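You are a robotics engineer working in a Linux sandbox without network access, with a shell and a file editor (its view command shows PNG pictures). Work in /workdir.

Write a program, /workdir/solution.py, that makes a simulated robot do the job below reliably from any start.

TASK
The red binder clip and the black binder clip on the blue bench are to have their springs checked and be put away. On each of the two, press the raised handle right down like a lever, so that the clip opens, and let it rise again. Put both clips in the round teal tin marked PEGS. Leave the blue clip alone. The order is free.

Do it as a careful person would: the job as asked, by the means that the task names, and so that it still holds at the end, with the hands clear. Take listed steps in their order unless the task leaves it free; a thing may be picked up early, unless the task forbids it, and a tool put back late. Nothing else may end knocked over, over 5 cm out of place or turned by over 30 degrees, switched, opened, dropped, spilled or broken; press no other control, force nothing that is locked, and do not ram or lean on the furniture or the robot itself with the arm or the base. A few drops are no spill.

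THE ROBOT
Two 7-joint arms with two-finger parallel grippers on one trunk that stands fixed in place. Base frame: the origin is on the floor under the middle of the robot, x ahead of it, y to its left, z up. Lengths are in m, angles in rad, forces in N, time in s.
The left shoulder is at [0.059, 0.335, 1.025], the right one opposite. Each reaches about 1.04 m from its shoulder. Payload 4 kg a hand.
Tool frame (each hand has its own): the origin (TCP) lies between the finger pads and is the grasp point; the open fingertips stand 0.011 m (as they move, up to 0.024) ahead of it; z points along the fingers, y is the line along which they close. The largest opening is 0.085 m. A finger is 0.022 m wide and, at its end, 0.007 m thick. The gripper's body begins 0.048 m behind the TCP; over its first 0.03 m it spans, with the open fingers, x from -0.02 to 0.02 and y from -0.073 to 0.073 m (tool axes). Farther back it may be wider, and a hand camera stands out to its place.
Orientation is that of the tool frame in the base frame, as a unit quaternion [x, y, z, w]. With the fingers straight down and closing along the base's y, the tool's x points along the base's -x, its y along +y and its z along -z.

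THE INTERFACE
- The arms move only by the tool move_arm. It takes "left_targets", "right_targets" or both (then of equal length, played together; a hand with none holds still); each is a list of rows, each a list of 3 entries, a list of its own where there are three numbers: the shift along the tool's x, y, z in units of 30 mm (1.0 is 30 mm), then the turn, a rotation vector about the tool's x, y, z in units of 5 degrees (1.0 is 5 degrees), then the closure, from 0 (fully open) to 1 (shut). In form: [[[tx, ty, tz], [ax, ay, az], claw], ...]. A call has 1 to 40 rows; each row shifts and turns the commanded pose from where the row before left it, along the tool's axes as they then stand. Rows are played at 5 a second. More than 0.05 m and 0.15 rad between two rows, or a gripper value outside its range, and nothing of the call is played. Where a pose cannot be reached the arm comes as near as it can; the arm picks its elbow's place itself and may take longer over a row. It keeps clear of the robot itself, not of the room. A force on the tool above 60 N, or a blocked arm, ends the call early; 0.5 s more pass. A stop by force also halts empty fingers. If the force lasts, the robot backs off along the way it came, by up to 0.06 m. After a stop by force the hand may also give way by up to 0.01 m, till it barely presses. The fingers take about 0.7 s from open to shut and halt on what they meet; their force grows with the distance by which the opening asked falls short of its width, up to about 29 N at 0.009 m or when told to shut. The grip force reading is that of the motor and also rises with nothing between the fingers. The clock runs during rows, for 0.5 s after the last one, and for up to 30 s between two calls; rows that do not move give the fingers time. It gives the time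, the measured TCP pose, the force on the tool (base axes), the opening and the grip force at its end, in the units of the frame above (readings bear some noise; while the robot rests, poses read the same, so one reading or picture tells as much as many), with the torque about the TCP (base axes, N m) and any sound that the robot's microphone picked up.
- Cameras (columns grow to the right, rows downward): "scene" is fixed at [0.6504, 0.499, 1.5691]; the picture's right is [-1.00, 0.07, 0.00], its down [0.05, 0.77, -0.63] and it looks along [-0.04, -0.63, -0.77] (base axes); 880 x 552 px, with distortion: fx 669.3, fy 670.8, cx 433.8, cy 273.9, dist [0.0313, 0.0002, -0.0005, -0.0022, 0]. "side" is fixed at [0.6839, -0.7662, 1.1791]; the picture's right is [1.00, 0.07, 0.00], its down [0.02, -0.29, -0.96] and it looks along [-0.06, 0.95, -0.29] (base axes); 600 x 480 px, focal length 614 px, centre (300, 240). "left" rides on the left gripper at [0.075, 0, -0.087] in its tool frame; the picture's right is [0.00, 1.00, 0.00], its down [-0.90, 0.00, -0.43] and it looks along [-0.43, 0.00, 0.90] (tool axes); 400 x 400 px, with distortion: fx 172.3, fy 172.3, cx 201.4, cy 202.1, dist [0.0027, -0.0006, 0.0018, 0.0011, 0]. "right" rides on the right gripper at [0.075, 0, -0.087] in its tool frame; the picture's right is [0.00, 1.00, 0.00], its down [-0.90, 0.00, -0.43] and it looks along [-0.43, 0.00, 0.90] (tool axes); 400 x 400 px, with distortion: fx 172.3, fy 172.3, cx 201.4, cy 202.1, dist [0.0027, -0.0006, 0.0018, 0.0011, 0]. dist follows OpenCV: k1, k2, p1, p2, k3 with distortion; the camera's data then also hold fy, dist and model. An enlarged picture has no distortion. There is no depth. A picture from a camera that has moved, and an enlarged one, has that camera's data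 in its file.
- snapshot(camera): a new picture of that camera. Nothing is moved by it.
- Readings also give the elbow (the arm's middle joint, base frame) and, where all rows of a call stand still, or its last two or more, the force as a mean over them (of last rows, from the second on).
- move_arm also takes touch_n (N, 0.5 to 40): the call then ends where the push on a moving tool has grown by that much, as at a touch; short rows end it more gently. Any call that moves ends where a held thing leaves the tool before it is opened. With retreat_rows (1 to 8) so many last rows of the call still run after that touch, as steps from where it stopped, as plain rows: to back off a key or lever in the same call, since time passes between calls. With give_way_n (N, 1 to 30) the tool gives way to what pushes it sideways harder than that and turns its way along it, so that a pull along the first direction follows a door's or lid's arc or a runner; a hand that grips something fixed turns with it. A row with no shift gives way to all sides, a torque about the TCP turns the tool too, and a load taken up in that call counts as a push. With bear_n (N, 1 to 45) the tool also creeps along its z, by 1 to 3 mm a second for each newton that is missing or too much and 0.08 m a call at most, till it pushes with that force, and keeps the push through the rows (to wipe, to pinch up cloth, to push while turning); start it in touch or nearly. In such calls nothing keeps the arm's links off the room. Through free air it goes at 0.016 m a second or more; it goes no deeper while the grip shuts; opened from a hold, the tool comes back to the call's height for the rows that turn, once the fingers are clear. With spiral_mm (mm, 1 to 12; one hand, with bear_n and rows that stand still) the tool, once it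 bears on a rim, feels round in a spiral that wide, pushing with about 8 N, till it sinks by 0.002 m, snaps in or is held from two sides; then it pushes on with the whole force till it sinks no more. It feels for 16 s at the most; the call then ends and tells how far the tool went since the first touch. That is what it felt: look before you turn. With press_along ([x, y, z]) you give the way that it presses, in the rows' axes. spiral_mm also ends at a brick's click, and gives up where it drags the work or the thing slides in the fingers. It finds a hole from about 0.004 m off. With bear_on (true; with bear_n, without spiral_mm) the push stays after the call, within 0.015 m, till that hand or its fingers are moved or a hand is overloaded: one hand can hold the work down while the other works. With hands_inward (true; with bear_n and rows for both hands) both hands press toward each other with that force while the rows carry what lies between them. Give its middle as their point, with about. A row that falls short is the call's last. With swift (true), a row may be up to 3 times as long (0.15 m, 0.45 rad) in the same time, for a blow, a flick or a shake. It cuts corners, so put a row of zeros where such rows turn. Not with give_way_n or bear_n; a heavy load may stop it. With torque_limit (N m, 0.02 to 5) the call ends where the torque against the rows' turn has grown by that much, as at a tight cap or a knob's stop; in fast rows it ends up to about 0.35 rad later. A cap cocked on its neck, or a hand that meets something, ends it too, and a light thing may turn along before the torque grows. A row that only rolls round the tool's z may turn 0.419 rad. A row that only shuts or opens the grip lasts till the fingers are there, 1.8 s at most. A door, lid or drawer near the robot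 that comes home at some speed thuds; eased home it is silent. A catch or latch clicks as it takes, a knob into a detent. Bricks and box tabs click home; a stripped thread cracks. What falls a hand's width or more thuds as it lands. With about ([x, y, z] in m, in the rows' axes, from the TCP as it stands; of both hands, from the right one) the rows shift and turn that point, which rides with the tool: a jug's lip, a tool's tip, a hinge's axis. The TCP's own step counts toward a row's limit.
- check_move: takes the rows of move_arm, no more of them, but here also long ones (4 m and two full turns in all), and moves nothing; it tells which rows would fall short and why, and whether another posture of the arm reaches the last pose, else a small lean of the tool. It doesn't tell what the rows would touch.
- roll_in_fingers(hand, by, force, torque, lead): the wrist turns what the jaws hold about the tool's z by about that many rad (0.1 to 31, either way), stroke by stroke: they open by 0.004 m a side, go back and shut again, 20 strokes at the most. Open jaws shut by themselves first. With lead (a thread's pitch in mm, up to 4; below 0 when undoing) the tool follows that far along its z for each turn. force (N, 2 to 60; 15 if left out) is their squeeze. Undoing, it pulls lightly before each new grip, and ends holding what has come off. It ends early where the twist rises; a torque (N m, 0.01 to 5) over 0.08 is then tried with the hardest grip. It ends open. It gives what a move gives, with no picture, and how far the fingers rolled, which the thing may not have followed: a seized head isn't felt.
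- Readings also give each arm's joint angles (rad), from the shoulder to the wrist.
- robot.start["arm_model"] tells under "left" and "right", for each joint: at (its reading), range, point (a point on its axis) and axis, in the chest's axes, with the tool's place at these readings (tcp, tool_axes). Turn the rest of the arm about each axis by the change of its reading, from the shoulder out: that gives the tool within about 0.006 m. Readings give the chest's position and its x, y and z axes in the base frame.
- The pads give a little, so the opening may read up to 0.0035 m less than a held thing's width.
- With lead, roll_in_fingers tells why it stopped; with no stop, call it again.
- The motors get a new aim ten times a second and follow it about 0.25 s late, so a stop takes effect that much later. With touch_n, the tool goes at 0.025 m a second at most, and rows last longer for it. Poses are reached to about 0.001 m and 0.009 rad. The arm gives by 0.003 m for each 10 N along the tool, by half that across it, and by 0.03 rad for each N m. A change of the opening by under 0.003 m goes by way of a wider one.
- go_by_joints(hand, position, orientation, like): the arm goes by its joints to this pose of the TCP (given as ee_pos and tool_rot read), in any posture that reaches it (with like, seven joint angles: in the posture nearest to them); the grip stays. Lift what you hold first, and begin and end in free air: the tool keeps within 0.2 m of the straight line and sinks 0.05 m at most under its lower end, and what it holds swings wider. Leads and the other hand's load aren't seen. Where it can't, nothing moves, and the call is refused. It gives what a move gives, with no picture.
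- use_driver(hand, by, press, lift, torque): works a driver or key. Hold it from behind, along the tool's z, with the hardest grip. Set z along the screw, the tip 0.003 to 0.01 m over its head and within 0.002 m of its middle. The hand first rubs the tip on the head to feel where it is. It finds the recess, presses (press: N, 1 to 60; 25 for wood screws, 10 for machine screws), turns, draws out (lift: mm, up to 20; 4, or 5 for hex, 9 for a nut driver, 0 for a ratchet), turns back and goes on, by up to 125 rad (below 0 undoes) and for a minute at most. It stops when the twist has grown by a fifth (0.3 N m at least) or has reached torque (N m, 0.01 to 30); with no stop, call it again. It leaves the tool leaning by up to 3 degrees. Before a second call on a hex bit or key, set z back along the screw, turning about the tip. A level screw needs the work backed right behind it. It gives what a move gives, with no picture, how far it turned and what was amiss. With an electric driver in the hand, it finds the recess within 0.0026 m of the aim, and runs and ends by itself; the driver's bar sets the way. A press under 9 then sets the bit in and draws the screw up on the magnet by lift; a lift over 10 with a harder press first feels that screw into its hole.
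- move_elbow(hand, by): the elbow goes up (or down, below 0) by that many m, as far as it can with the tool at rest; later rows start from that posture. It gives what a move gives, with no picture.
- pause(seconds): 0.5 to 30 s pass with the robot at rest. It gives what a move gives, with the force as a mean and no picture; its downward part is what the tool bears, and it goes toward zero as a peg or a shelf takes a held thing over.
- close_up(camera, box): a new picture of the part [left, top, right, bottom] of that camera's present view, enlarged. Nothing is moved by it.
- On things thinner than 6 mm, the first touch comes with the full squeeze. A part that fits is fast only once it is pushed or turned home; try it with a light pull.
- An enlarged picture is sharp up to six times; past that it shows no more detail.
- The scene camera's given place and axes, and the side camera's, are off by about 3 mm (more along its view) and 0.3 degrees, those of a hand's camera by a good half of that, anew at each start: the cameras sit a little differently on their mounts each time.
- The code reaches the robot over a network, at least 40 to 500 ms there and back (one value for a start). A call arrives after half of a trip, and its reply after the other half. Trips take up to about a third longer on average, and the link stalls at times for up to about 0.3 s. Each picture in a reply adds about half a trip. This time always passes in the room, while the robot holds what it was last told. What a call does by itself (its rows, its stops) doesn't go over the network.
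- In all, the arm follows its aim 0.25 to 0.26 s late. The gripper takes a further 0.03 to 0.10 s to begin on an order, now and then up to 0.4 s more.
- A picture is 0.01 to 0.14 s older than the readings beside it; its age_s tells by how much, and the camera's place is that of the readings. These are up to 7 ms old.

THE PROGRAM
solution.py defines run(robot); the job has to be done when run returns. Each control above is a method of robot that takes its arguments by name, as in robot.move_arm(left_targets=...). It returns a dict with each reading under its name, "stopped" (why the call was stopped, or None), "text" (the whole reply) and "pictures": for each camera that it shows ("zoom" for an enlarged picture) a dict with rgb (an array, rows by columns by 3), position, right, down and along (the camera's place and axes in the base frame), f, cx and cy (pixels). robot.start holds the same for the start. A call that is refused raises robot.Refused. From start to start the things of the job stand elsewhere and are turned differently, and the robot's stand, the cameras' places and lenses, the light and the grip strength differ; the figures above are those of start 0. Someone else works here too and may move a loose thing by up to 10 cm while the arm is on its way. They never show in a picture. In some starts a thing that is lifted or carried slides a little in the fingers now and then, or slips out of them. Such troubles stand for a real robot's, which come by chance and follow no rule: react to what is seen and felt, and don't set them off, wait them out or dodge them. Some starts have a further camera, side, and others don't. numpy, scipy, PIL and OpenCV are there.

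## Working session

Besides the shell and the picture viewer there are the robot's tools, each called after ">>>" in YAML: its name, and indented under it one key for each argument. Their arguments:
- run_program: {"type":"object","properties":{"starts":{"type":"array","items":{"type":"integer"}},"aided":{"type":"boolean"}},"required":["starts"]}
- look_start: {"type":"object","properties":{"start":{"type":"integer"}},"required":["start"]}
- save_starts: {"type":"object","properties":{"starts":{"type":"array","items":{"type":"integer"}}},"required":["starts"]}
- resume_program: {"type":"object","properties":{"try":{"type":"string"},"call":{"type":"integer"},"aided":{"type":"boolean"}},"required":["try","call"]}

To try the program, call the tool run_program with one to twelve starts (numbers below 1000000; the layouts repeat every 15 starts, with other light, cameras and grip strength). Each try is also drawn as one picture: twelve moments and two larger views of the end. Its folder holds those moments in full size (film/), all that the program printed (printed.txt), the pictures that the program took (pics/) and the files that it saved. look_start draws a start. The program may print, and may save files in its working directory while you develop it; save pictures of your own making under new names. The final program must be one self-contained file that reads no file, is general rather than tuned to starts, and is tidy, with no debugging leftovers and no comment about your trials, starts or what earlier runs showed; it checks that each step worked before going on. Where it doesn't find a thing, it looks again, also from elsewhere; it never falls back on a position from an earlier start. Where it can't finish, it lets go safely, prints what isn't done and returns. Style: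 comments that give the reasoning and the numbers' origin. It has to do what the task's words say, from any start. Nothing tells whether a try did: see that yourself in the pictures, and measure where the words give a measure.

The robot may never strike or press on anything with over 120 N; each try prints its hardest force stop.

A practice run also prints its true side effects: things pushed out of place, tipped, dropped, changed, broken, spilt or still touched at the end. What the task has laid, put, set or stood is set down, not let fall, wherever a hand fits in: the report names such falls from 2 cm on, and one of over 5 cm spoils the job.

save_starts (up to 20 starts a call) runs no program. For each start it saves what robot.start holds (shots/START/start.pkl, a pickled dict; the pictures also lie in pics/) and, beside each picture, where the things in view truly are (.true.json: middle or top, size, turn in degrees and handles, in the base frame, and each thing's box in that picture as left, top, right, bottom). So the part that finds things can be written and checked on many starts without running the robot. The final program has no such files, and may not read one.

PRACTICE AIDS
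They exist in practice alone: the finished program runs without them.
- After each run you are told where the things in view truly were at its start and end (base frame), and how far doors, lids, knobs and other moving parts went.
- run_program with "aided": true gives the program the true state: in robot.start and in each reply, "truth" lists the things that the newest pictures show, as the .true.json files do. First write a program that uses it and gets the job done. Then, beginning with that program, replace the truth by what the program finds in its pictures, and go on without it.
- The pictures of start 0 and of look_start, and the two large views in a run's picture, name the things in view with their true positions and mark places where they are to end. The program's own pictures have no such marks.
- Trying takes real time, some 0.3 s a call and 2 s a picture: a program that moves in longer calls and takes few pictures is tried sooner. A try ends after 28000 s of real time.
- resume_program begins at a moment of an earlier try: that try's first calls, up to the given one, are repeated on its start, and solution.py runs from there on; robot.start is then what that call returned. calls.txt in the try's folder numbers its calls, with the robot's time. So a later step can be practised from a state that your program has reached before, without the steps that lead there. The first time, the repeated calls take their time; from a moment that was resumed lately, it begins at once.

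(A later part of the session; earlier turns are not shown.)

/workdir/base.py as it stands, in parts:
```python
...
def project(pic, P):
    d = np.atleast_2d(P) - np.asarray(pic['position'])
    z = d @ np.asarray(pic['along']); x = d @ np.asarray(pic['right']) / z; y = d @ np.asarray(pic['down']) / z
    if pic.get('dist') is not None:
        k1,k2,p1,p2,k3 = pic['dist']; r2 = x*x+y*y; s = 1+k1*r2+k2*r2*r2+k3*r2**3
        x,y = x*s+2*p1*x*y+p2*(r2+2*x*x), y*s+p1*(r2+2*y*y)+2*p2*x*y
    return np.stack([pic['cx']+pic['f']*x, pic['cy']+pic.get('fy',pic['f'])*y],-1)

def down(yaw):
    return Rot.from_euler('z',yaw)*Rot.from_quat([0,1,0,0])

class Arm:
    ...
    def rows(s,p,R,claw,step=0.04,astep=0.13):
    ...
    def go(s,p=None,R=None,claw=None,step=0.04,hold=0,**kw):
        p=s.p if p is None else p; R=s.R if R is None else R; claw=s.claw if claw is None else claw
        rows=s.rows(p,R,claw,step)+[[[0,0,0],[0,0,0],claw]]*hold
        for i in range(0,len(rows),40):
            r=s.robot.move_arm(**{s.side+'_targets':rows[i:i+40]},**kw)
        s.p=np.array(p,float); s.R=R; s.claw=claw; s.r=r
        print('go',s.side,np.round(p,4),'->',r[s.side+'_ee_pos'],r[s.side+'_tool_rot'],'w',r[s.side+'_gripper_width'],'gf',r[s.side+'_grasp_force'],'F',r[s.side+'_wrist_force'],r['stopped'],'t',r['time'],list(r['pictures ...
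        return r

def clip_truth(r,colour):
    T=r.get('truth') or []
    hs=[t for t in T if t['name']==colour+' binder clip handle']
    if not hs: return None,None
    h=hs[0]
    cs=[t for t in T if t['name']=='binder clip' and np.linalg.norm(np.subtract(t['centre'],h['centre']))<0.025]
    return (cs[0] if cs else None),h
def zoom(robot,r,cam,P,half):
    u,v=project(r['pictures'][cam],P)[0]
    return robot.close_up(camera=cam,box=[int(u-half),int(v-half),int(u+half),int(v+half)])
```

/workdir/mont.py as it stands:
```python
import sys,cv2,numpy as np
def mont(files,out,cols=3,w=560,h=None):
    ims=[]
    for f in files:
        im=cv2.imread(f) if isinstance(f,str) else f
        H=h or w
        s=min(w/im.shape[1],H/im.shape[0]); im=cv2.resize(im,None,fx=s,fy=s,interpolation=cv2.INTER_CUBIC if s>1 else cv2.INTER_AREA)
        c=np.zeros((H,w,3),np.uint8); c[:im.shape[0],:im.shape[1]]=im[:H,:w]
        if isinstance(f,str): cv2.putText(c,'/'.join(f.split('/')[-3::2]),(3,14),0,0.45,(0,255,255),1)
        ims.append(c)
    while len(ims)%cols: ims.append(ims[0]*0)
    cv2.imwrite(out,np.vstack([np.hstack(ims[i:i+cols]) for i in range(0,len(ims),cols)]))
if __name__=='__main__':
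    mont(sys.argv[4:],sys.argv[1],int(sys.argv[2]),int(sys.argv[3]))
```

>>> run_program:
  starts: [0,1,4,8]
  aided: true

```text
start 0: the program ran to its end; ended at 13 s after 13 calls; force stops 0; side effects: none; picture: runs/005_start0/film.png
truly, at the start (base frame, m): red binder clip handle middle [0.739, 0.174, 0.772], turned to -0.0 degrees (shut 0.0, open 32.0); black binder clip handle middle [0.651, -0.09, 0.772], turned to -0.0 degrees (shut 0.0, open 32.0); binder clip middle [0.734, 0.165, 0.772], turned 149.0 degrees; peg tin middle [0.841, -0.037, 0.786], turned 158.0 degrees; binder clip middle [0.657, -0.098, 0.772], turned -141.0 degrees; blue binder clip handle middle [0.594, -0.001, 0.772], turned to -0.0 degrees (shut 0.0, open 32.0); black fabric weight middle [0.612, 0.34, 0.766], turned -85.0 degrees; ribbon roll middle [0.662, 0.278, 0.774], turned -90.0 degrees; binder clip middle [0.604, 0.0, 0.772], turned -90.0 degrees; lid middle [0.79, 0.242, 0.923], turned -115.0 degrees; nozzle cap middle [0.765, 0.3, 0.898], turned -112.0 degrees; glue nozzle middle [0.765, 0.3, 0.886], turned -112.0 degrees; pin tin lid middle [0.726, 0.369, 0.867], turned to -0.0 degrees (shut 0.0, open 120.0); lining roll middle [0.585, 0.537, 0.895], turned 50.0 degrees; stiffener bottle middle [0.79, 0.242, 0.844], turned -115.0 degrees; pin tin middle [0.73, 0.368, 0.814], turned -105.0 degrees
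truly, at the end (base frame, m): red binder clip handle middle [0.739, 0.174, 0.772], turned to -0.0 degrees (shut 0.0, open 32.0); black binder clip handle middle [0.662, -0.114, 0.774], turned to -0.0 degrees (shut 0.0, open 32.0); binder clip middle [0.734, 0.165, 0.772], turned 149.0 degrees; peg tin middle [0.841, -0.037, 0.786], turned 158.0 degrees; binder clip middle [0.664, -0.113, 0.764], turned -156.0 degrees; binder clip middle [0.604, 0.0, 0.772], turned -90.0 degrees; blue binder clip handle middle [0.594, -0.001, 0.772], turned to -0.0 degrees (shut 0.0, open 32.0); floral fabric piece middle [0.711, -0.423, 0.773]; stiffener bottle middle [0.79, 0.242, 0.844], turned -115.0 degrees; lid middle [0.79, 0.242, 0.923], turned -115.0 degrees; ribbon roll middle [0.662, 0.278, 0.774], turned -90.0 degrees; striped rag middle [1.027, -0.053, 0.773]; black fabric weight middle [0.612, 0.34, 0.766], turned -85.0 degrees; nozzle cap middle [0.765, 0.3, 0.898], turned -112.0 degrees; spare glue bottle middle [0.765, 0.3, 0.818], turned -112.0 degrees; glue nozzle middle [0.765, 0.3, 0.886], turned -112.0 degrees
truly, parts that move: red binder clip handle turns from 0 (shut) to 32 (open) degrees: -0 at the start, -0 to -0 on the way, -0 at the end; black binder clip handle turns from 0 (shut) to 32 (open) degrees: -0 at the start, -0 to -0 on the way, -0 at the end; blue binder clip handle turns from 0 (shut) to 32 (open) degrees: -0 at the start, -0 to -0 on the way, -0 at the end; pin tin lid turns from 0 (shut) to 120 (open) degrees: -0 at the start, -0 to -0 on the way, -0 at the end
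go right [ 0.6436 -0.0757  0.86  ] -> [0.6447, -0.0767, 0.8582] [0.976, 0.216, 0.0, 0.003] w 0.0001 gf 21.2 F [-0.6, -1.3, 0.5] None t 5.0 []
go right [ 0.6436 -0.0757  0.796 ] -> [0.6456, -0.076, 0.7954] [0.976, 0.217, 0.002, 0.002] w 0.0001 gf 20.7 F [0.8, 0.6, 0.6] None t 6.8 []
    {'name': 'binder clip', 'centre': [0.658, -0.097, 0.773], 'size': [0.041, 0.019, 0.025], 'yaw': -143.0, 'tilt': 8, 'foot_top_z': [0.757, 0.788]} {'name': 'black binder clip handle', 'centre': [0.652, -0.089, 0.772], 'moves': 'turns', 'axis': [-0.09, -0.11, -0.99], 'pivot': [0.653, -0.089, 0.772], 'now': -0.0, 'shut_open': [0.0, 32.0]}
go right [ 0.6537 -0.0974  0.812 ] -> [0.6535, -0.0984, 0.8118] [0.976, 0.217, 0.001, 0.002] w 0.0001 gf 21.9 F [0.2, 0.5, -0.4] None t 10.3 []
    {'name': 'binder clip', 'centre': [0.664, -0.113, 0.765], 'size': [0.041, 0.019, 0.025], 'yaw': -154.0, 'tilt': 84, 'foot_top_z': [0.749, 0.781]} {'name': 'black binder clip handle', 'centre': [0.661, -0.113, 0.775], 'moves': 'turns', 'axis': [-0.41, 0.91, -0.1], 'pivot': [0.662, -0.113, 0.774], 'now': -0.0, 'shut_open': [0.0, 32.0]}
go right [ 0.6537 -0.0974  0.842 ] -> [0.653, -0.0969, 0.8413] [0.976, 0.217, 0.001, 0.002] w 0.0001 gf 21.3 F [-0.4, -0.6, -0.5] None t 11.8 []
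    {'name': 'binder clip', 'centre': [0.664, -0.113, 0.764], 'size': [0.041, 0.019, 0.025], 'yaw': -156.0, 'tilt': 90, 'foot_top_z': [0.75, 0.779]} {'name': 'black binder clip handle', 'centre': [0.662, -0.114, 0.774], 'moves': 'turns', 'axis': [-0.41, 0.91, 0.0], 'pivot': [0.663, -0.114, 0.774], 'now': -0.0, 'shut_open': [0.0, 32.0]}

start 1: the program ran to its end; ended at 14 s after 13 calls; force stops 0; side effects: none; picture: runs/005_start1/film.png
truly, at the start (base frame, m): red binder clip handle middle [0.653, 0.127, 0.772], turned to -0.0 degrees (shut 0.0, open 32.0); black binder clip handle middle [0.67, -0.202, 0.772], turned to -0.0 degrees (shut 0.0, open 32.0); binder clip middle [0.643, 0.125, 0.772], turned 100.0 degrees; peg tin middle [0.914, 0.055, 0.786], turned -164.0 degrees; binder clip middle [0.662, -0.195, 0.772], turned 43.0 degrees; black fabric weight middle [0.612, 0.29, 0.766], turned -85.0 degrees; ribbon roll middle [0.662, 0.228, 0.774], turned -90.0 degrees; nozzle cap middle [0.765, 0.25, 0.898], turned -112.0 degrees; pin tin lid middle [0.726, 0.319, 0.867], turned to -0.0 degrees (shut 0.0, open 120.0); lid middle [0.79, 0.192, 0.923], turned -115.0 degrees; lining roll middle [0.585, 0.487, 0.895], turned 50.0 degrees; glue nozzle middle [0.765, 0.25, 0.886], turned -112.0 degrees; blue binder clip handle middle [0.594, -0.051, 0.772], turned to -0.0 degrees (shut 0.0, open 32.0); binder clip middle [0.604, -0.05, 0.772], turned -90.0 degrees; pin tin middle [0.73, 0.318, 0.814], turned -105.0 degrees; lining roll middle [0.562, 0.553, 0.915], turned -20.0 degrees
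truly, at the end (base frame, m): red binder clip handle middle [0.653, 0.127, 0.772], turned to -0.0 degrees (shut 0.0, open 32.0); black binder clip handle middle [0.666, -0.199, 0.772], turned to -0.0 degrees (shut 0.0, open 32.0); binder clip middle [0.643, 0.125, 0.772], turned 100.0 degrees; peg tin middle [0.914, 0.055, 0.786], turned -164.0 degrees; binder clip middle [0.66, -0.191, 0.772], turned 36.0 degrees; binder clip middle [0.604, -0.05, 0.772], turned -90.0 degrees; blue binder clip handle middle [0.594, -0.051, 0.772], turned to -0.0 degrees (shut 0.0, open 32.0); floral fabric piece middle [0.711, -0.473, 0.773]; black fabric weight middle [0.612, 0.29, 0.766], turned -85.0 degrees; striped rag middle [1.027, -0.103, 0.773]; ribbon roll middle [0.662, 0.228, 0.774], turned -90.0 degrees; nozzle cap middle [0.765, 0.25, 0.898], turned -112.0 degrees; pin tin lid middle [0.726, 0.319, 0.867], turned to -0.0 degrees (shut 0.0, open 120.0); lid middle [0.79, 0.192, 0.923], turned -115.0 degrees; lining roll middle [0.585, 0.487, 0.895], turned 50.0 degrees; wool pressing mat middle [0.81, -0.55, 0.766], turned -90.0 degrees
truly, parts that move: red binder clip handle turns from 0 (shut) to 32 (open) degrees: -0 at the start, -0 to -0 on the way, -0 at the end; black binder clip handle turns from 0 (shut) to 32 (open) degrees: -0 at the start, -0 to -0 on the way, -0 at the end; pin tin lid turns from 0 (shut) to 120 (open) degrees: -0 at the start, -0 to -0 on the way, -0 at the end; blue binder clip handle turns from 0 (shut) to 32 (open) degrees: -0 at the start, -0 to -0 on the way, -0 at the end
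go right [ 0.6769 -0.2163  0.86  ] -> [0.6782, -0.2177, 0.8601] [0.969, 0.249, -0.001, -0.001] w 0.0 gf 17.9 F [0.0, -0.3, 0.5] None t 5.1 []
go right [ 0.6769 -0.2163  0.796 ] -> [0.677, -0.2182, 0.7967] [0.968, 0.25, -0.001, -0.001] w 0.0 gf 18.1 F [0.3, 0.3, 0.3] None t 7.1 []
    {'name': 'binder clip', 'centre': [0.662, -0.195, 0.772], 'size': [0.041, 0.019, 0.025], 'yaw': 42.0, 'tilt': 0, 'foot_top_z': [0.76, 0.785]} {'name': 'black binder clip handle', 'centre': [0.67, -0.202, 0.772], 'moves': 'turns', 'axis': [0.0, 0.0, -1.0], 'pivot': [0.669, -0.202, 0.772], 'now': -0.0, 'shut_open': [0.0, 32.0]}
go right [ 0.6653 -0.1953  0.812 ] -> [0.6654, -0.1962, 0.8117] [0.968, 0.25, -0.001, -0.001] w 0.0 gf 18.2 F [0.3, 0.1, -0.5] None t 10.9 []
    {'name': 'binder clip', 'centre': [0.66, -0.191, 0.773], 'size': [0.041, 0.019, 0.025], 'yaw': 36.0, 'tilt': 1, 'foot_top_z': [0.76, 0.785]} {'name': 'black binder clip handle', 'centre': [0.666, -0.199, 0.773], 'moves': 'turns', 'axis': [0.01, 0.0, -1.0], 'pivot': [0.665, -0.199, 0.773], 'now': -0.0, 'shut_open': [0.0, 32.0]}
go right [ 0.6653 -0.1953  0.842 ] -> [0.6648, -0.1944, 0.8416] [0.968, 0.25, 0.0, -0.001] w 0.0 gf 17.9 F [-0.2, -0.2, -0.1] None t 12.8 []
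    {'name': 'binder clip', 'centre': [0.66, -0.191, 0.772], 'size': [0.041, 0.019, 0.025], 'yaw': 36.0, 'tilt': 0, 'foot_top_z': [0.76, 0.785]} {'name': 'black binder clip handle', 'centre': [0.666, -0.199, 0.772], 'moves': 'turns', 'axis': [0.0, 0.0, -1.0], 'pivot': [0.665, -0.199, 0.772], 'now': -0.0, 'shut_open': [0.0, 32.0]}

start 4: the program ran to its end; ended at 10 s after 13 calls; force stops 0; side effects: none; picture: runs/005_start4/film.png
truly, at the start (base frame, m): red binder clip handle middle [0.708, 0.0, 0.772], turned to -0.0 degrees (shut 0.0, open 32.0); black binder clip handle middle [0.668, -0.148, 0.772], turned to -0.0 degrees (shut 0.0, open 32.0); binder clip middle [0.705, 0.01, 0.772], turned 12.0 degrees; peg tin middle [0.848, -0.016, 0.786], turned 171.0 degrees; binder clip middle [0.659, -0.153, 0.772], turned 115.0 degrees; blue binder clip handle middle [0.594, -0.051, 0.772], turned to -0.0 degrees (shut 0.0, open 32.0); binder clip middle [0.604, -0.051, 0.772], turned -90.0 degrees; lid middle [0.79, 0.192, 0.923], turned -115.0 degrees; nozzle cap middle [0.765, 0.25, 0.898], turned -112.0 degrees; ribbon roll middle [0.662, 0.228, 0.774], turned -90.0 degrees; black fabric weight middle [0.612, 0.29, 0.766], turned -85.0 degrees; glue nozzle middle [0.765, 0.25, 0.886], turned -112.0 degrees; pin tin lid middle [0.726, 0.319, 0.867], turned to -0.0 degrees (shut 0.0, open 120.0); floral fabric piece middle [0.711, -0.474, 0.773]; stiffener bottle middle [0.79, 0.192, 0.844], turned -115.0 degrees; spare glue bottle middle [0.765, 0.25, 0.818], turned -112.0 degrees
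truly, at the end (base frame, m): red binder clip handle middle [0.708, 0.0, 0.772], turned to -0.0 degrees (shut 0.0, open 32.0); black binder clip handle middle [0.644, -0.152, 0.774], turned to -0.0 degrees (shut 0.0, open 32.0); binder clip middle [0.705, 0.01, 0.772], turned 12.0 degrees; peg tin middle [0.848, -0.016, 0.786], turned 171.0 degrees; binder clip middle [0.644, -0.155, 0.764], turned 99.0 degrees; binder clip middle [0.604, -0.051, 0.772], turned -90.0 degrees; blue binder clip handle middle [0.594, -0.051, 0.772], turned to -0.0 degrees (shut 0.0, open 32.0); floral fabric piece middle [0.711, -0.474, 0.773]; stiffener bottle middle [0.79, 0.192, 0.844], turned -115.0 degrees; lid middle [0.79, 0.192, 0.923], turned -115.0 degrees; striped rag middle [1.027, -0.103, 0.773]; ribbon roll middle [0.662, 0.228, 0.774], turned -90.0 degrees; nozzle cap middle [0.765, 0.25, 0.898], turned -112.0 degrees; black fabric weight middle [0.612, 0.29, 0.766], turned -85.0 degrees; glue nozzle middle [0.765, 0.25, 0.886], turned -112.0 degrees; pin tin lid middle [0.726, 0.319, 0.867], turned to -0.0 degrees (shut 0.0, open 120.0)
truly, parts that move: red binder clip handle turns from 0 (shut) to 32 (open) degrees: -0 at the start, -0 to -0 on the way, -0 at the end; black binder clip handle turns from 0 (shut) to 32 (open) degrees: -0 at the start, -0 to -0 on the way, -0 at the end; blue binder clip handle turns from 0 (shut) to 32 (open) degrees: -0 at the start, -0 to -0 on the way, -0 at the end; pin tin lid turns from 0 (shut) to 120 (open) degrees: -0 at the start, -0 to -0 on the way, -0 at the end
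go right [ 0.6839 -0.1454  0.86  ] -> [0.6845, -0.1456, 0.8599] [0.635, 0.772, 0.0, 0.0] w 0.0002 gf 28.0 F [1.4, -0.1, -0.1] None t 3.2 []
go right [ 0.6839 -0.1454  0.796 ] -> [0.6843, -0.1451, 0.7959] [0.635, 0.773, 0.001, -0.001] w 0.0002 gf 28.5 F [0.2, -0.3, 0.1] None t 5.0 []
    {'name': 'binder clip', 'centre': [0.659, -0.153, 0.772], 'size': [0.041, 0.019, 0.025], 'yaw': 115.0, 'tilt': 0, 'foot_top_z': [0.76, 0.785]} {'name': 'black binder clip handle', 'centre': [0.668, -0.148, 0.772], 'moves': 'turns', 'axis': [0.0, 0.0, -1.0], 'pivot': [0.668, -0.149, 0.772], 'now': -0.0, 'shut_open': [0.0, 32.0]}
go right [ 0.6604 -0.15    0.812 ] -> [0.6605, -0.1492, 0.8122] [0.635, 0.773, 0.001, 0.0] w 0.0002 gf 28.0 F [-0.4, -0.7, 0.0] None t 8.2 []
    {'name': 'binder clip', 'centre': [0.644, -0.155, 0.765], 'size': [0.041, 0.019, 0.025], 'yaw': 100.0, 'tilt': 87, 'foot_top_z': [0.75, 0.78]} {'name': 'black binder clip handle', 'centre': [0.645, -0.152, 0.775], 'moves': 'turns', 'axis': [0.99, 0.15, -0.05], 'pivot': [0.645, -0.153, 0.774], 'now': -0.0, 'shut_open': [0.0, 32.0]}
go right [ 0.6604 -0.15    0.842 ] -> [0.6601, -0.1501, 0.8419] [0.635, 0.773, 0.001, 0.0] w 0.0002 gf 28.3 F [0.1, 0.6, 0.2] None t 9.5 []
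    {'name': 'binder clip', 'centre': [0.644, -0.155, 0.764], 'size': [0.041, 0.019, 0.025], 'yaw': 99.0, 'tilt': 90, 'foot_top_z': [0.75, 0.779]} {'name': 'black binder clip handle', 'centre': [0.644, -0.152, 0.774], 'moves': 'turns', 'axis': [0.99, 0.15, 0.0], 'pivot': [0.644, -0.153, 0.774], 'now': -0.0, 'shut_open': [0.0, 32.0]}

start 8: the program ran to its end; ended at 9 s after 13 calls; force stops 0; side effects: none; picture: runs/005_start8/film.png
truly, at the start (base frame, m): red binder clip handle middle [0.708, 0.144, 0.772], turned to -0.0 degrees (shut 0.0, open 32.0); black binder clip handle middle [0.717, -0.117, 0.772], turned to -0.0 degrees (shut 0.0, open 32.0); binder clip middle [0.714, 0.153, 0.772], turned -35.0 degrees; peg tin middle [0.848, -0.042, 0.786], turned -101.0 degrees; binder clip middle [0.71, -0.125, 0.772], turned 137.0 degrees; blue binder clip handle middle [0.644, -0.001, 0.772], turned to -0.0 degrees (shut 0.0, open 32.0); binder clip middle [0.654, -0.001, 0.772], turned -90.0 degrees; floral fabric piece middle [0.761, -0.424, 0.773]
truly, at the end (base frame, m): red binder clip handle middle [0.708, 0.144, 0.772], turned to -0.0 degrees (shut 0.0, open 32.0); black binder clip handle middle [0.714, -0.12, 0.772], turned to -0.0 degrees (shut 0.0, open 32.0); binder clip middle [0.714, 0.153, 0.772], turned -35.0 degrees; peg tin middle [0.848, -0.042, 0.786], turned -101.0 degrees; binder clip middle [0.707, -0.128, 0.772], turned 133.0 degrees; binder clip middle [0.654, -0.001, 0.772], turned -90.0 degrees; blue binder clip handle middle [0.644, -0.001, 0.772], turned to -0.0 degrees (shut 0.0, open 32.0); floral fabric piece middle [0.761, -0.424, 0.773]; striped rag middle [1.077, -0.053, 0.773];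 stiffener bottle middle [0.84, 0.242, 0.844], turned -115.0 degrees; lid middle [0.84, 0.242, 0.923], turned -115.0 degrees; ribbon roll middle [0.712, 0.278, 0.774], turned -90.0 degrees; wool pressing mat middle [0.86, -0.5, 0.766], turned -90.0 degrees; spare glue bottle middle [0.815, 0.3, 0.818], turned -112.0 degrees; glue nozzle middle [0.815, 0.3, 0.886], turned -112.0 degrees; nozzle cap middle [0.815, 0.3, 0.898], turned -112.0 degrees
truly, parts that move: red binder clip handle turns from 0 (shut) to 32 (open) degrees: -0 at the start, -0 to -0 on the way, -0 at the end; black binder clip handle turns from 0 (shut) to 32 (open) degrees: -0 at the start, -0 to -0 on the way, -0 at the end; blue binder clip handle turns from 0 (shut) to 32 (open) degrees: -0 at the start, -0 to -0 on the way, -0 at the end
go right [ 0.7302 -0.1086  0.86  ] -> [0.7314, -0.1082, 0.8621] [0.476, 0.879, 0.0, -0.002] w 0.0 gf 31.1 F [-0.8, 0.0, 0.4] None t 2.4 []
go right [ 0.7302 -0.1086  0.796 ] -> [0.7291, -0.1077, 0.7968] [0.476, 0.88, 0.001, -0.002] w 0.0 gf 30.9 F [-0.1, -0.1, -1.4] None t 4.2 []
    {'name': 'binder clip', 'centre': [0.71, -0.125, 0.772], 'size': [0.041, 0.019, 0.025], 'yaw': 137.0, 'tilt': 0, 'foot_top_z': [0.76, 0.785]} {'name': 'black binder clip handle', 'centre': [0.717, -0.117, 0.772], 'moves': 'turns', 'axis': [0.0, 0.0, -1.0], 'pivot': [0.717, -0.118, 0.772], 'now': -0.0, 'shut_open': [0.0, 32.0]}
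go right [ 0.7101 -0.1217  0.812 ] -> [0.7093, -0.1212, 0.8125] [0.479, 0.878, 0.002, -0.001] w 0.0 gf 31.6 F [-0.3, -0.3, 0.7] None t 7.2 []
    {'name': 'binder clip', 'centre': [0.707, -0.128, 0.772], 'size': [0.041, 0.019, 0.025], 'yaw': 133.0, 'tilt': 0, 'foot_top_z': [0.76, 0.785]} {'name': 'black binder clip handle', 'centre': [0.714, -0.12, 0.772], 'moves': 'turns', 'axis': [0.0, 0.0, -1.0], 'pivot': [0.714, -0.121, 0.772], 'now': -0.0, 'shut_open': [0.0, 32.0]}
go right [ 0.7101 -0.1217  0.842 ] -> [0.7096, -0.1214, 0.8402] [0.479, 0.878, 0.001, -0.001] w 0.0 gf 30.7 F [-0.2, 0.7, -1.2] None t 8.6 []
    {'name': 'binder clip', 'centre': [0.707, -0.128, 0.772], 'size': [0.041, 0.019, 0.025], 'yaw': 133.0, 'tilt': 0, 'foot_top_z': [0.76, 0.785]} {'name': 'black binder clip handle', 'centre': [0.714, -0.12, 0.772], 'moves': 'turns', 'axis': [0.0, 0.0, -1.0], 'pivot': [0.714, -0.121, 0.772], 'now': -0.0, 'shut_open': [0.0, 32.0]}
```

```bash
cd /workdir; sed -i "s/^        print('go'/        log('go'/" base.py; cat >> base.py <<'E'
def log(*a):
    with open('log.txt','a') as f: print(*a,file=f)
E
cat > exp5.py <<'E'
def run(robot):
    r0=r=robot.start
    c,h=clip_truth(r,'black')
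    yaw=np.radians(c['yaw']); Rc=Rot.from_euler('z',yaw)
    C=np.array(c['centre']); C[2]=0.76
    O=C+Rc.apply([0.0,-0.003,0])   # middle of back, bottom
    a=Arm(robot,'right',r)
    def look(P,side=True):
        s=robot.snapshot(camera='right')
        z=zoom(robot,s,'right',P,45)
        if side: zoom(robot,r0,'side',P+[0,0,0.02],50)
        c,h=clip_truth(s,'black'); log('   ',c and (c['centre'],c['yaw'],c['tilt']),h and (h['pivot'],h['axis'],h['now']))
        return c,h
    def wrap(y): return (y+np.pi)%(2*np.pi)-np.pi
    def pick(y):
        y=wrap(y)
        return y if -np.pi<=y<=0.0 else y-np.pi
    y0=pick(yaw); R=down(y0)
    g=O+Rc.apply([-0.016,0,0.009+0.023])
    a.go([g[0],g[1],0.86],R,1-0.042/0.085)
    a.go(g,hold=2,step=0.015)
    a.go(claw=1-0.020/0.085,hold=3)
    a.go(a.p+[0,0,0.015],step=0.01)
    # clip to tool
    Rct=R.inv()*Rc; pct=R.inv().apply(O-g)
    roll=np.radians(40)
    W=np.array([0.68,-0.12,0.76])
    Rn=Rot.from_euler('z',np.pi/2)*Rot.from_euler('x',-roll)
    Rt=Rn*Rct.inv()
    On=W+[0,0,0.006*np.sin(roll)+0.007]
    pt=On-Rt.apply(pct)
    Rmid=Rot.from_euler('z',np.pi/2)*Rct.inv()
    ym=(Rmid*down(0).inv()).as_rotvec()[2]; 
    if ym>0: ym-=2*np.pi
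    a.go(R=down((y0+ym)/2)); a.go(R=Rmid)
    a.go(pt+[0,0,0.015],Rt)
    a.go(pt,step=0.005,hold=2)
    look(W)
    a.go(claw=1-0.034/0.085,hold=3)
    look(W)
    a.go(a.p+[0,-0.03,0.004],step=0.006)
    look(W)
    a.go(a.p+[0,0,0.05])
    c,h=look(W)
    if c['tilt']<80: return
    yaw=np.radians(c['yaw']); Rc=Rot.from_euler('z',yaw)
    tip=np.array(h['pivot'])+Rc.apply([-0.016,0,0]); tip[2]=0.76
    R=Rot.from_rotvec(Rc.apply([0,np.radians(-4),0]))*down(pick(yaw+np.pi/2))
    def at(hh): return tip+[0,0,hh]-R.apply([0,0,0.024])
    a.go(at(0.06),R,1.0)
    a.go(at(0.03),step=0.008,hold=2)
    look(tip)
    for hh in (0.024,0.020,0.016,0.013,0.010,0.008,0.006,0.004):
        r=a.go(at(hh),step=0.002,hold=3)
        look(tip,side=hh in(0.020,0.004))
        if r['right_wrist_force'][2]>42: break
    a.go(at(0.03),step=0.003,hold=2)
    look(tip)
    a.go(at(0.06))
E
cat base.py exp5.py > solution.py
```

```text
(no output)
```

>>> run_program:
  starts: [1]
  aided: true

```text
start 1: the program ran to its end; ended at 59 s after 59 calls; force stops 0; side effects: none; picture: runs/006_start1/film.png
truly, at the start (base frame, m): red binder clip handle middle [0.653, 0.127, 0.772], turned to -0.0 degrees (shut 0.0, open 32.0); black binder clip handle middle [0.67, -0.202, 0.772], turned to -0.0 degrees (shut 0.0, open 32.0); binder clip middle [0.643, 0.125, 0.772], turned 100.0 degrees; peg tin middle [0.914, 0.055, 0.786], turned -164.0 degrees; binder clip middle [0.662, -0.195, 0.772], turned 43.0 degrees; black fabric weight middle [0.612, 0.29, 0.766], turned -85.0 degrees; ribbon roll middle [0.662, 0.228, 0.774], turned -90.0 degrees; nozzle cap middle [0.765, 0.25, 0.898], turned -112.0 degrees; pin tin lid middle [0.726, 0.319, 0.867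], turned to -0.0 degrees (shut 0.0, open 120.0); lid middle [0.79, 0.192, 0.923], turned -115.0 degrees; lining roll middle [0.585, 0.487, 0.895], turned 50.0 degrees; glue nozzle middle [0.765, 0.25, 0.886], turned -112.0 degrees; blue binder clip handle middle [0.594, -0.051, 0.772], turned to -0.0 degrees (shut 0.0, open 32.0); binder clip middle [0.604, -0.05, 0.772], turned -90.0 degrees; pin tin middle [0.73, 0.318, 0.814], turned -105.0 degrees; lining roll middle [0.562, 0.553, 0.915], turned -20.0 degrees
truly, at the end (base frame, m): red binder clip handle middle [0.653, 0.127, 0.772], turned to -0.0 degrees (shut 0.0, open 32.0); black binder clip handle middle [0.672, -0.112, 0.774], turned to -0.0 degrees (shut 0.0, open 32.0); binder clip middle [0.643, 0.125, 0.772], turned 100.0 degrees; peg tin middle [0.914, 0.055, 0.786], turned -164.0 degrees; binder clip middle [0.672, -0.115, 0.764], turned 87.0 degrees; binder clip middle [0.604, -0.05, 0.772], turned -90.0 degrees; blue binder clip handle middle [0.594, -0.051, 0.772], turned to -0.0 degrees (shut 0.0, open 32.0); stiffener bottle middle [0.79, 0.192, 0.844], turned -115.0 degrees; floral fabric piece middle [0.711, -0.473, 0.773]; lid middle [0.79, 0.192, 0.923], turned -115.0 degrees; striped rag middle [1.027, -0.103, 0.773]; ribbon roll middle [0.662, 0.228, 0.774], turned -90.0 degrees; black fabric weight middle [0.612, 0.29, 0.766], turned -85.0 degrees; nozzle cap middle [0.765, 0.25, 0.898], turned -112.0 degrees; pin tin lid middle [0.726, 0.319, 0.867], turned to -0.0 degrees (shut 0.0, open 120.0); lining roll middle [0.585, 0.487, 0.895], turned 50.0 degrees
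truly, parts that move: red binder clip handle turns from 0 (shut) to 32 (open) degrees: -0 at the start, -0 to -0 on the way, -0 at the end; black binder clip handle turns from 0 (shut) to 32 (open) degrees: -0 at the start, -0 to 24.1 on the way, -0 at the end; pin tin lid turns from 0 (shut) to 120 (open) degrees: -0 at the start, -0 to -0 on the way, -0 at the end; blue binder clip handle turns from 0 (shut) to 32 (open) degrees: -0 at the start, -0 to -0 on the way, -0 at the end
```

```bash
cd /workdir; P=runs/006_start1/pics; ls runs/006_start1; cut -c1-130 runs/006_start1/log.txt; python3 mont.py pics/m1.png 5 340 $(ls $P/*zoom.png | sed -n '1,10p;12,13p;19,21p')
```

```text
calls.txt
film
film.png
log.txt
pics
printed.txt
solution.py
go right [ 0.6523 -0.2081  0.86  ] -> [0.6534, -0.209, 0.8605] [0.93, 0.366, -0.003, -0.001] w 0.042 gf 0.1 F [0.1, 0.1, 0.5] None
go right [ 0.6523 -0.2081  0.792 ] -> [0.6516, -0.209, 0.7925] [0.93, 0.367, -0.002, -0.001] w 0.042 gf 0.0 F [0.3, 0.3, 0.3] None
go right [ 0.6523 -0.2081  0.792 ] -> [0.6517, -0.2089, 0.7928] [0.93, 0.367, -0.002, -0.001] w 0.0249 gf 10.3 F [0.1, -0.4, 0.4] 
go right [ 0.6523 -0.2081  0.807 ] -> [0.6515, -0.2078, 0.8077] [0.93, 0.368, -0.002, -0.001] w 0.0249 gf 9.7 F [0.0, 0.1, 1.1] No
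go right [ 0.6523 -0.2081  0.807 ] -> [0.6518, -0.2086, 0.8068] [0.836, 0.548, -0.002, 0.0] w 0.0249 gf 10.4 F [-0.4, -0.3, -0.3] 
go right [ 0.6523 -0.2081  0.807 ] -> [0.6521, -0.2089, 0.8072] [0.707, 0.707, -0.001, 0.001] w 0.0249 gf 10.4 F [-0.4, -0.3, 0.0]
go right [ 0.6594 -0.136   0.8104] -> [0.6593, -0.136, 0.8096] [0.665, 0.664, 0.242, 0.24] w 0.0249 gf 10.5 F [0.4, 0.0, -0.9] Non
go right [ 0.6594 -0.136   0.7954] -> [0.6592, -0.1361, 0.7952] [0.665, 0.664, 0.242, 0.24] w 0.0249 gf 9.9 F [-0.8, 0.0, 0.3] Non
    ([0.67, -0.118, 0.778], 89.0, 39) ([0.677, -0.119, 0.784], [0.63, 0.01, -0.78], 3.4)
go right [ 0.6594 -0.136   0.7954] -> [0.6593, -0.1361, 0.7954] [0.665, 0.664, 0.242, 0.24] w 0.0341 gf 0.1 F [-0.1, -0.3, -0.1] N
    ([0.669, -0.117, 0.764], 87.0, 90) ([0.669, -0.115, 0.774], [1.0, -0.05, 0.0], -0.0)
go right [ 0.6594 -0.166   0.7994] -> [0.6589, -0.1671, 0.7983] [0.665, 0.664, 0.242, 0.24] w 0.0341 gf 0.1 F [0.4, 1.0, -0.3] Non
    ([0.669, -0.117, 0.764], 87.0, 90) ([0.669, -0.115, 0.774], [1.0, -0.05, 0.0], -0.0)
go right [ 0.6594 -0.166   0.8494] -> [0.6597, -0.1674, 0.8494] [0.665, 0.664, 0.242, 0.24] w 0.0341 gf 0.0 F [0.4, -0.2, -0.4] No
    ([0.669, -0.117, 0.764], 87.0, 90) ([0.669, -0.115, 0.774], [1.0, -0.05, 0.0], -0.0)
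go right [ 0.6681 -0.1326  0.8439] -> [0.6676, -0.1336, 0.8434] [0.027, 0.999, 0.034, 0.0] w 0.0002 gf 19.1 F [0.4, -1.5, -0.2] No
go right [ 0.6681 -0.1326  0.8139] -> [0.667, -0.1334, 0.813] [0.027, 0.999, 0.035, -0.001] w 0.0002 gf 19.4 F [0.5, -0.5, -0.2] N
    ([0.669, -0.117, 0.764], 87.0, 90) ([0.669, -0.115, 0.774], [1.0, -0.05, 0.0], -0.0)
go right [ 0.6681 -0.1326  0.8079] -> [0.6678, -0.1332, 0.8088] [0.027, 0.999, 0.035, 0.0] w 0.0002 gf 18.9 F [-1.6, 0.2, 3.0] Non
    ([0.669, -0.117, 0.764], 87.0, 90) ([0.67, -0.115, 0.773], [1.0, -0.05, -0.01], -0.0)
go right [ 0.6681 -0.1326  0.8039] -> [0.668, -0.1332, 0.8085] [0.027, 0.999, 0.035, 0.0] w 0.0002 gf 18.2 F [-2.3, -1.3, 7.4] Non
    ([0.669, -0.117, 0.764], 87.0, 89) ([0.67, -0.115, 0.773], [1.0, -0.05, -0.01], -0.0)
go right [ 0.6681 -0.1326  0.7999] -> [0.6682, -0.1336, 0.8078] [0.028, 0.999, 0.036, 0.002] w 0.0002 gf 18.9 F [-3.7, -1.6, 12.1]
    ([0.67, -0.117, 0.764], 87.0, 89) ([0.67, -0.115, 0.773], [1.0, -0.05, -0.01], 1.9)
go right [ 0.6681 -0.1326  0.7969] -> [0.6681, -0.1346, 0.8058] [0.028, 0.999, 0.036, 0.002] w 0.0002 gf 19.0 F [-4.7, -3.0, 14.2]
    ([0.67, -0.117, 0.764], 87.0, 89) ([0.67, -0.115, 0.773], [1.0, -0.05, -0.01], 7.9)
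go right [ 0.6681 -0.1326  0.7939] -> [0.6693, -0.1343, 0.8048] [0.028, 0.999, 0.036, 0.002] w 0.0002 gf 19.1 F [-4.3, -2.4, 15.6]
    ([0.671, -0.116, 0.764], 87.0, 90) ([0.671, -0.114, 0.773], [1.0, -0.05, -0.01], 12.7)
go right [ 0.6681 -0.1326  0.7919] -> [0.6695, -0.1347, 0.8031] [0.029, 0.999, 0.036, 0.004] w 0.0002 gf 19.2 F [-2.3, -2.9, 17.1]
    ([0.671, -0.116, 0.764], 87.0, 90) ([0.671, -0.114, 0.773], [1.0, -0.05, 0.0], 17.6)
go right [ 0.6681 -0.1326  0.7899] -> [0.6705, -0.1338, 0.802] [0.029, 0.999, 0.036, 0.004] w 0.0002 gf 18.9 F [-2.3, -3.7, 18.2] 
    ([0.673, -0.115, 0.764], 87.0, 90) ([0.673, -0.113, 0.773], [1.0, -0.05, 0.0], 20.6)
go right [ 0.6681 -0.1326  0.7879] -> [0.6706, -0.1341, 0.801] [0.029, 0.999, 0.036, 0.005] w 0.0002 gf 19.0 F [-2.6, -3.9, 19.5] 
    ([0.673, -0.115, 0.764], 87.0, 90) ([0.673, -0.113, 0.773], [1.0, -0.05, 0.0], 24.1)
go right [ 0.6681 -0.1326  0.8139] -> [0.668, -0.1338, 0.8143] [0.027, 0.999, 0.035, 0.0] w 0.0002 gf 19.2 F [0.2, 0.6, -0.1] None
    ([0.672, -0.115, 0.764], 87.0, 90) ([0.672, -0.113, 0.774], [1.0, -0.05, 0.0], -0.0)
go right [ 0.6681 -0.1326  0.8439] -> [0.6676, -0.1339, 0.8429] [0.027, 0.999, 0.035, 0.0] w 0.0002 gf 18.1 F [0.3, -0.1, -1.1] No
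```

View /workdir/pics/m1.png

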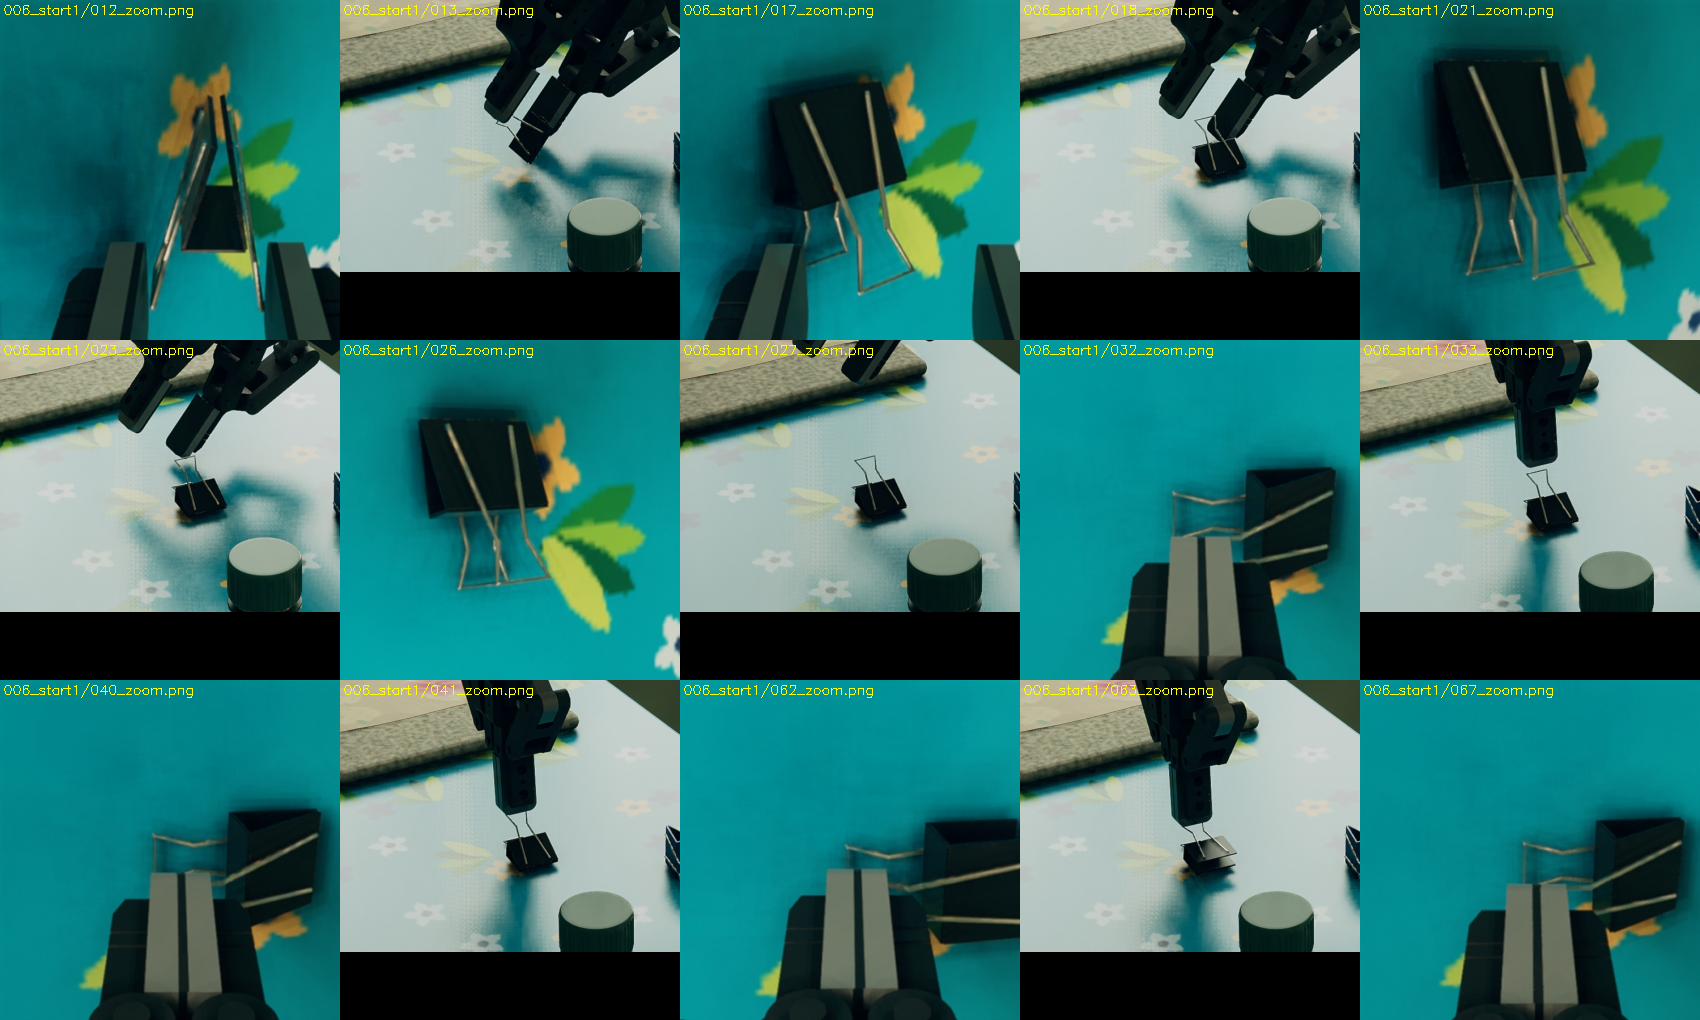

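```bash
cd /workdir; sed -n '22,30p' runs/006_start1/calls.txt; cat > exp6.py <<'E'
def run(robot):
    r=robot.start
    a=Arm(robot,'right',r); a.claw=1
    def look():
        s=robot.snapshot(camera='right')
        c,h=clip_truth(s,'black'); log('   ',c and (c['centre'],c['yaw'],c['tilt']),h and (h['pivot'],h['axis'],h['now']))
    for n in (12,20,26,32,40):
        r=robot.move_arm(right_targets=[[[0,0,0],[0,0,0],1]]*10,bear_n=n,bear_on=True)
        log(n,r['right_ee_pos'],r['right_tool_rot'],r['right_wrist_force'],r['stopped'],r['time']); look()
    log(r['text'])
    r=robot.move_arm(right_targets=[[[0,0,-0.1],[0,0,0],1]]*15)
    log(r['right_ee_pos'],r['right_wrist_force'],r['stopped'],r['time']); look()
    r=robot.move_arm(right_targets=[[[0,0,0.05],[0,0,0],1]]*40,touch_n=34)
    log(r['text']); look()
    r=robot.pause(seconds=1)
    log(r['right_ee_pos'],r['right_wrist_force'],r['stopped'],r['time']); look()
    r=robot.move_arm(right_targets=[[[0,0,-0.1],[0,0,0],1]]*15)
    log(r['right_ee_pos'],r['right_wrist_force'],r['stopped'],r['time']); look()
E
cat base.py exp6.py > solution.py
```

```text
22 25.9 s close_up
23 26.2 s close_up
24 29.9 s move_arm
25 31.9 s move_arm
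26 32.1 s snapshot
27 32.5 s close_up
28 32.8 s close_up
29 35.0 s move_arm
30 35.3 s snapshot
```

>>> resume_program:
  try: "006_start1"
  call: 29
  aided: true

```text
start 1: the program ran to its end; ended at 67 s after 18 calls; force stops 0; side effects: none; picture: runs/007_start1/film.png
truly, at the start (base frame, m): red binder clip handle middle [0.653, 0.127, 0.772], turned to -0.0 degrees (shut 0.0, open 32.0); black binder clip handle middle [0.67, -0.202, 0.772], turned to -0.0 degrees (shut 0.0, open 32.0); binder clip middle [0.643, 0.125, 0.772], turned 100.0 degrees; peg tin middle [0.914, 0.055, 0.786], turned -164.0 degrees; binder clip middle [0.662, -0.195, 0.772], turned 43.0 degrees; black fabric weight middle [0.612, 0.29, 0.766], turned -85.0 degrees; ribbon roll middle [0.662, 0.228, 0.774], turned -90.0 degrees; nozzle cap middle [0.765, 0.25, 0.898], turned -112.0 degrees; pin tin lid middle [0.726, 0.319, 0.867], turned to -0.0 degrees (shut 0.0, open 120.0); lid middle [0.79, 0.192, 0.923], turned -115.0 degrees; lining roll middle [0.585, 0.487, 0.895], turned 50.0 degrees; glue nozzle middle [0.765, 0.25, 0.886], turned -112.0 degrees; blue binder clip handle middle [0.594, -0.051, 0.772], turned to -0.0 degrees (shut 0.0, open 32.0); binder clip middle [0.604, -0.05, 0.772], turned -90.0 degrees; pin tin middle [0.73, 0.318, 0.814], turned -105.0 degrees; lining roll middle [0.562, 0.553, 0.915], turned -20.0 degrees
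truly, at the end (base frame, m): red binder clip handle middle [0.653, 0.127, 0.772], turned to -0.0 degrees (shut 0.0, open 32.0); black binder clip handle middle [0.676, -0.112, 0.774], turned to -0.0 degrees (shut 0.0, open 32.0); binder clip middle [0.643, 0.125, 0.772], turned 100.0 degrees; peg tin middle [0.914, 0.055, 0.786], turned -164.0 degrees; binder clip middle [0.676, -0.115, 0.764], turned 88.0 degrees; binder clip middle [0.604, -0.05, 0.772], turned -90.0 degrees; blue binder clip handle middle [0.594, -0.051, 0.772], turned to -0.0 degrees (shut 0.0, open 32.0); floral fabric piece middle [0.711, -0.473, 0.773]; stiffener bottle middle [0.79, 0.192, 0.844], turned -115.0 degrees; lid middle [0.79, 0.192, 0.923], turned -115.0 degrees; striped rag middle [1.027, -0.103, 0.773]; ribbon roll middle [0.662, 0.228, 0.774], turned -90.0 degrees; black fabric weight middle [0.612, 0.29, 0.766], turned -85.0 degrees; nozzle cap middle [0.765, 0.25, 0.898], turned -112.0 degrees; pin tin lid middle [0.726, 0.319, 0.867], turned to -0.0 degrees (shut 0.0, open 120.0); lining roll middle [0.585, 0.487, 0.895], turned 50.0 degrees
truly, parts that move: red binder clip handle turns from 0 (shut) to 32 (open) degrees: -0 at the start, -0 to -0 on the way, -0 at the end; black binder clip handle turns from 0 (shut) to 32 (open) degrees: -0 at the start, -0 to 32 on the way, -0 at the end; pin tin lid turns from 0 (shut) to 120 (open) degrees: -0 at the start, -0 to -0 on the way, -0 at the end; blue binder clip handle turns from 0 (shut) to 32 (open) degrees: -0 at the start, -0 to -0 on the way, -0 at the end
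```

```bash
cd /workdir; d=$(ls -td runs/*/ | head -1); echo $d; cat $d/log.txt | grep -v "^left_\|chest"
```

```text
runs/007_start1/
12 [0.6685, -0.1327, 0.8081] [0.028, 0.999, 0.035, 0.002] [-2.1, -1.7, 10.8] None 36.6
    ([0.671, -0.118, 0.764], 89.0, 90) ([0.671, -0.116, 0.773], [1.0, -0.02, -0.01], 0.8)
20 [0.6702, -0.1336, 0.8023] [0.03, 0.999, 0.034, 0.004] [-4.2, -5.3, 19.4] None 39.8
    ([0.673, -0.116, 0.764], 89.0, 90) ([0.673, -0.114, 0.773], [1.0, -0.02, 0.0], 20.6)
26 [0.6708, -0.1334, 0.7984] [0.03, 0.999, 0.035, 0.005] [-4.9, -5.1, 25.3] None 42.9
    ([0.674, -0.115, 0.764], 89.0, 90) ([0.674, -0.113, 0.773], [1.0, -0.02, 0.0], 32.0)
32 [0.6711, -0.1331, 0.7983] [0.03, 0.999, 0.035, 0.006] [-7.1, -6.4, 31.8] None 46.0
    ([0.674, -0.114, 0.764], 89.0, 90) ([0.674, -0.112, 0.773], [1.0, -0.02, 0.0], 32.0)
40 [0.6715, -0.1326, 0.7983] [0.029, 0.999, 0.036, 0.007] [-8.9, -8.0, 38.6] None 49.1
    ([0.675, -0.114, 0.764], 89.0, 90) ([0.675, -0.112, 0.773], [1.0, -0.02, 0.0], 32.0)
time: 49.1
right_ee_pos: [0.6715, -0.1326, 0.7983]
right_tool_rot: [0.029, 0.999, 0.036, 0.007]
right_wrist_force: [-8.9, -8.0, 38.6]
right_mean force: [-9.31, -8.04, 38.69]
right_still pressing with: 40
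right_ft_torque: [-0.05, 0.22, 0.01]
right_gripper_width: 0.0
right_grasp_force: 14.9
right_joint angles: [-0.065, 1.185, -0.942, 1.033, 0.85, 1.232, 2.353]
right_elbow: [0.4471, -0.3618, 1.1886]
right joints allow a turn about the tool's z of: [6.283, -0.698]
[0.6674, -0.133, 0.8156] [-0.3, -0.1, 0.2] None 53.2
    ([0.67, -0.118, 0.764], 88.0, 90) ([0.67, -0.116, 0.774], [1.0, -0.03, 0.0], -0.0)
time: 59.9
right_ee_pos: [0.6727, -0.1321, 0.8063]
right_tool_rot: [0.028, 0.999, 0.037, 0.01]
right_wrist_force: [-4.3, -0.2, 13.6]
right_ft_torque: [-0.02, 0.1, 0.01]
right_gripper_width: 0.0
right_grasp_force: 19.0
right_joint angles: [-0.061, 1.166, -0.927, 1.03, 0.826, 1.232, 2.367]
right_elbow: [0.4424, -0.3625, 1.1979]
right joints allow a turn about the tool's z of: [6.283, -0.698]
heard: thud
stopped in row 28 (right hand): the force on the tool changed by as much as was asked; the commanded pose now lies on the row's line, as far along as the tool got
    ([0.676, -0.115, 0.764], 88.0, 90) ([0.676, -0.113, 0.773], [1.0, -0.03, 0.0], 7.1)
[0.6727, -0.1321, 0.8063] [-1.6, 0.2, 13.3] None 62.0
    ([0.676, -0.115, 0.764], 88.0, 90) ([0.676, -0.113, 0.773], [1.0, -0.03, 0.0], 6.9)
[0.6713, -0.1367, 0.8418] [0.4, 0.7, 0.0] None 66.1
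    ([0.676, -0.115, 0.764], 88.0, 90) ([0.676, -0.113, 0.774], [1.0, -0.03, 0.0], -0.0)
```

```bash
cd /workdir; cat > exp7.py <<'E'
def run(robot):
    r0=r=robot.start
    a=Arm(robot,'right',r)
    P=np.array([0.62,-0.1,0.98])
    def shot(name,ax):
        r=a.r
        z=zoom(robot,r0,'side',P+[0,0,0.10],125)['pictures']['zoom']
        R=Rot.from_quat(r['right_tool_rot']); p=np.array(r['right_ee_pos'])
        s,t=np.meshgrid(np.arange(-0.13,0.13,0.0005),np.arange(-0.26,0.04,0.0005))
        L=np.zeros(s.shape+(3,)); L[...,ax]=s; L[...,2]=t
        uv=project(z,R.apply(L.reshape(-1,3))+p).reshape(s.shape+(2,)).astype(np.float32)
        im=cv2.remap(z['rgb'][:,:,::-1],uv[...,0],uv[...,1],cv2.INTER_LINEAR)
        im=(255*(im/255.)**0.6).astype(np.uint8)
        for k in range(-120,130,20):
            cv2.line(im,(260+2*k,0),(260+2*k,599),(0,255,255) if k==0 else (0,0,255),1); cv2.putText(im,str(k),(250+2*k,595),0,0.35,(255,255,255))
        for k in range(-260,40,20):
            cv2.line(im,(0,520+2*k),(519,520+2*k),(0,255,255) if k==0 else (0,0,255),1); cv2.putText(im,str(k),(0,518+2*k),0,0.35,(255,255,255))
        cv2.imwrite(name+'.png',im)
    a.go(P,down(0.09),1,hold=3); shot('g0',0)
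    a.go(P,down(0.09-np.pi/2),1,hold=3); shot('g1',1)
    a.go(claw=0.5,hold=4); shot('g2',1)
    for p,R in (([0.95,-0.05,0.80],down(0)),([0.62,-0.1,0.98],down(1.5))):
        r=robot.check_move(right_targets=a.rows(p,R,0.5,step=0.1,astep=0.3)); print({k:v for k,v in r.items()})
E
cat base.py exp7.py > solution.py
```

```text
(no output)
```

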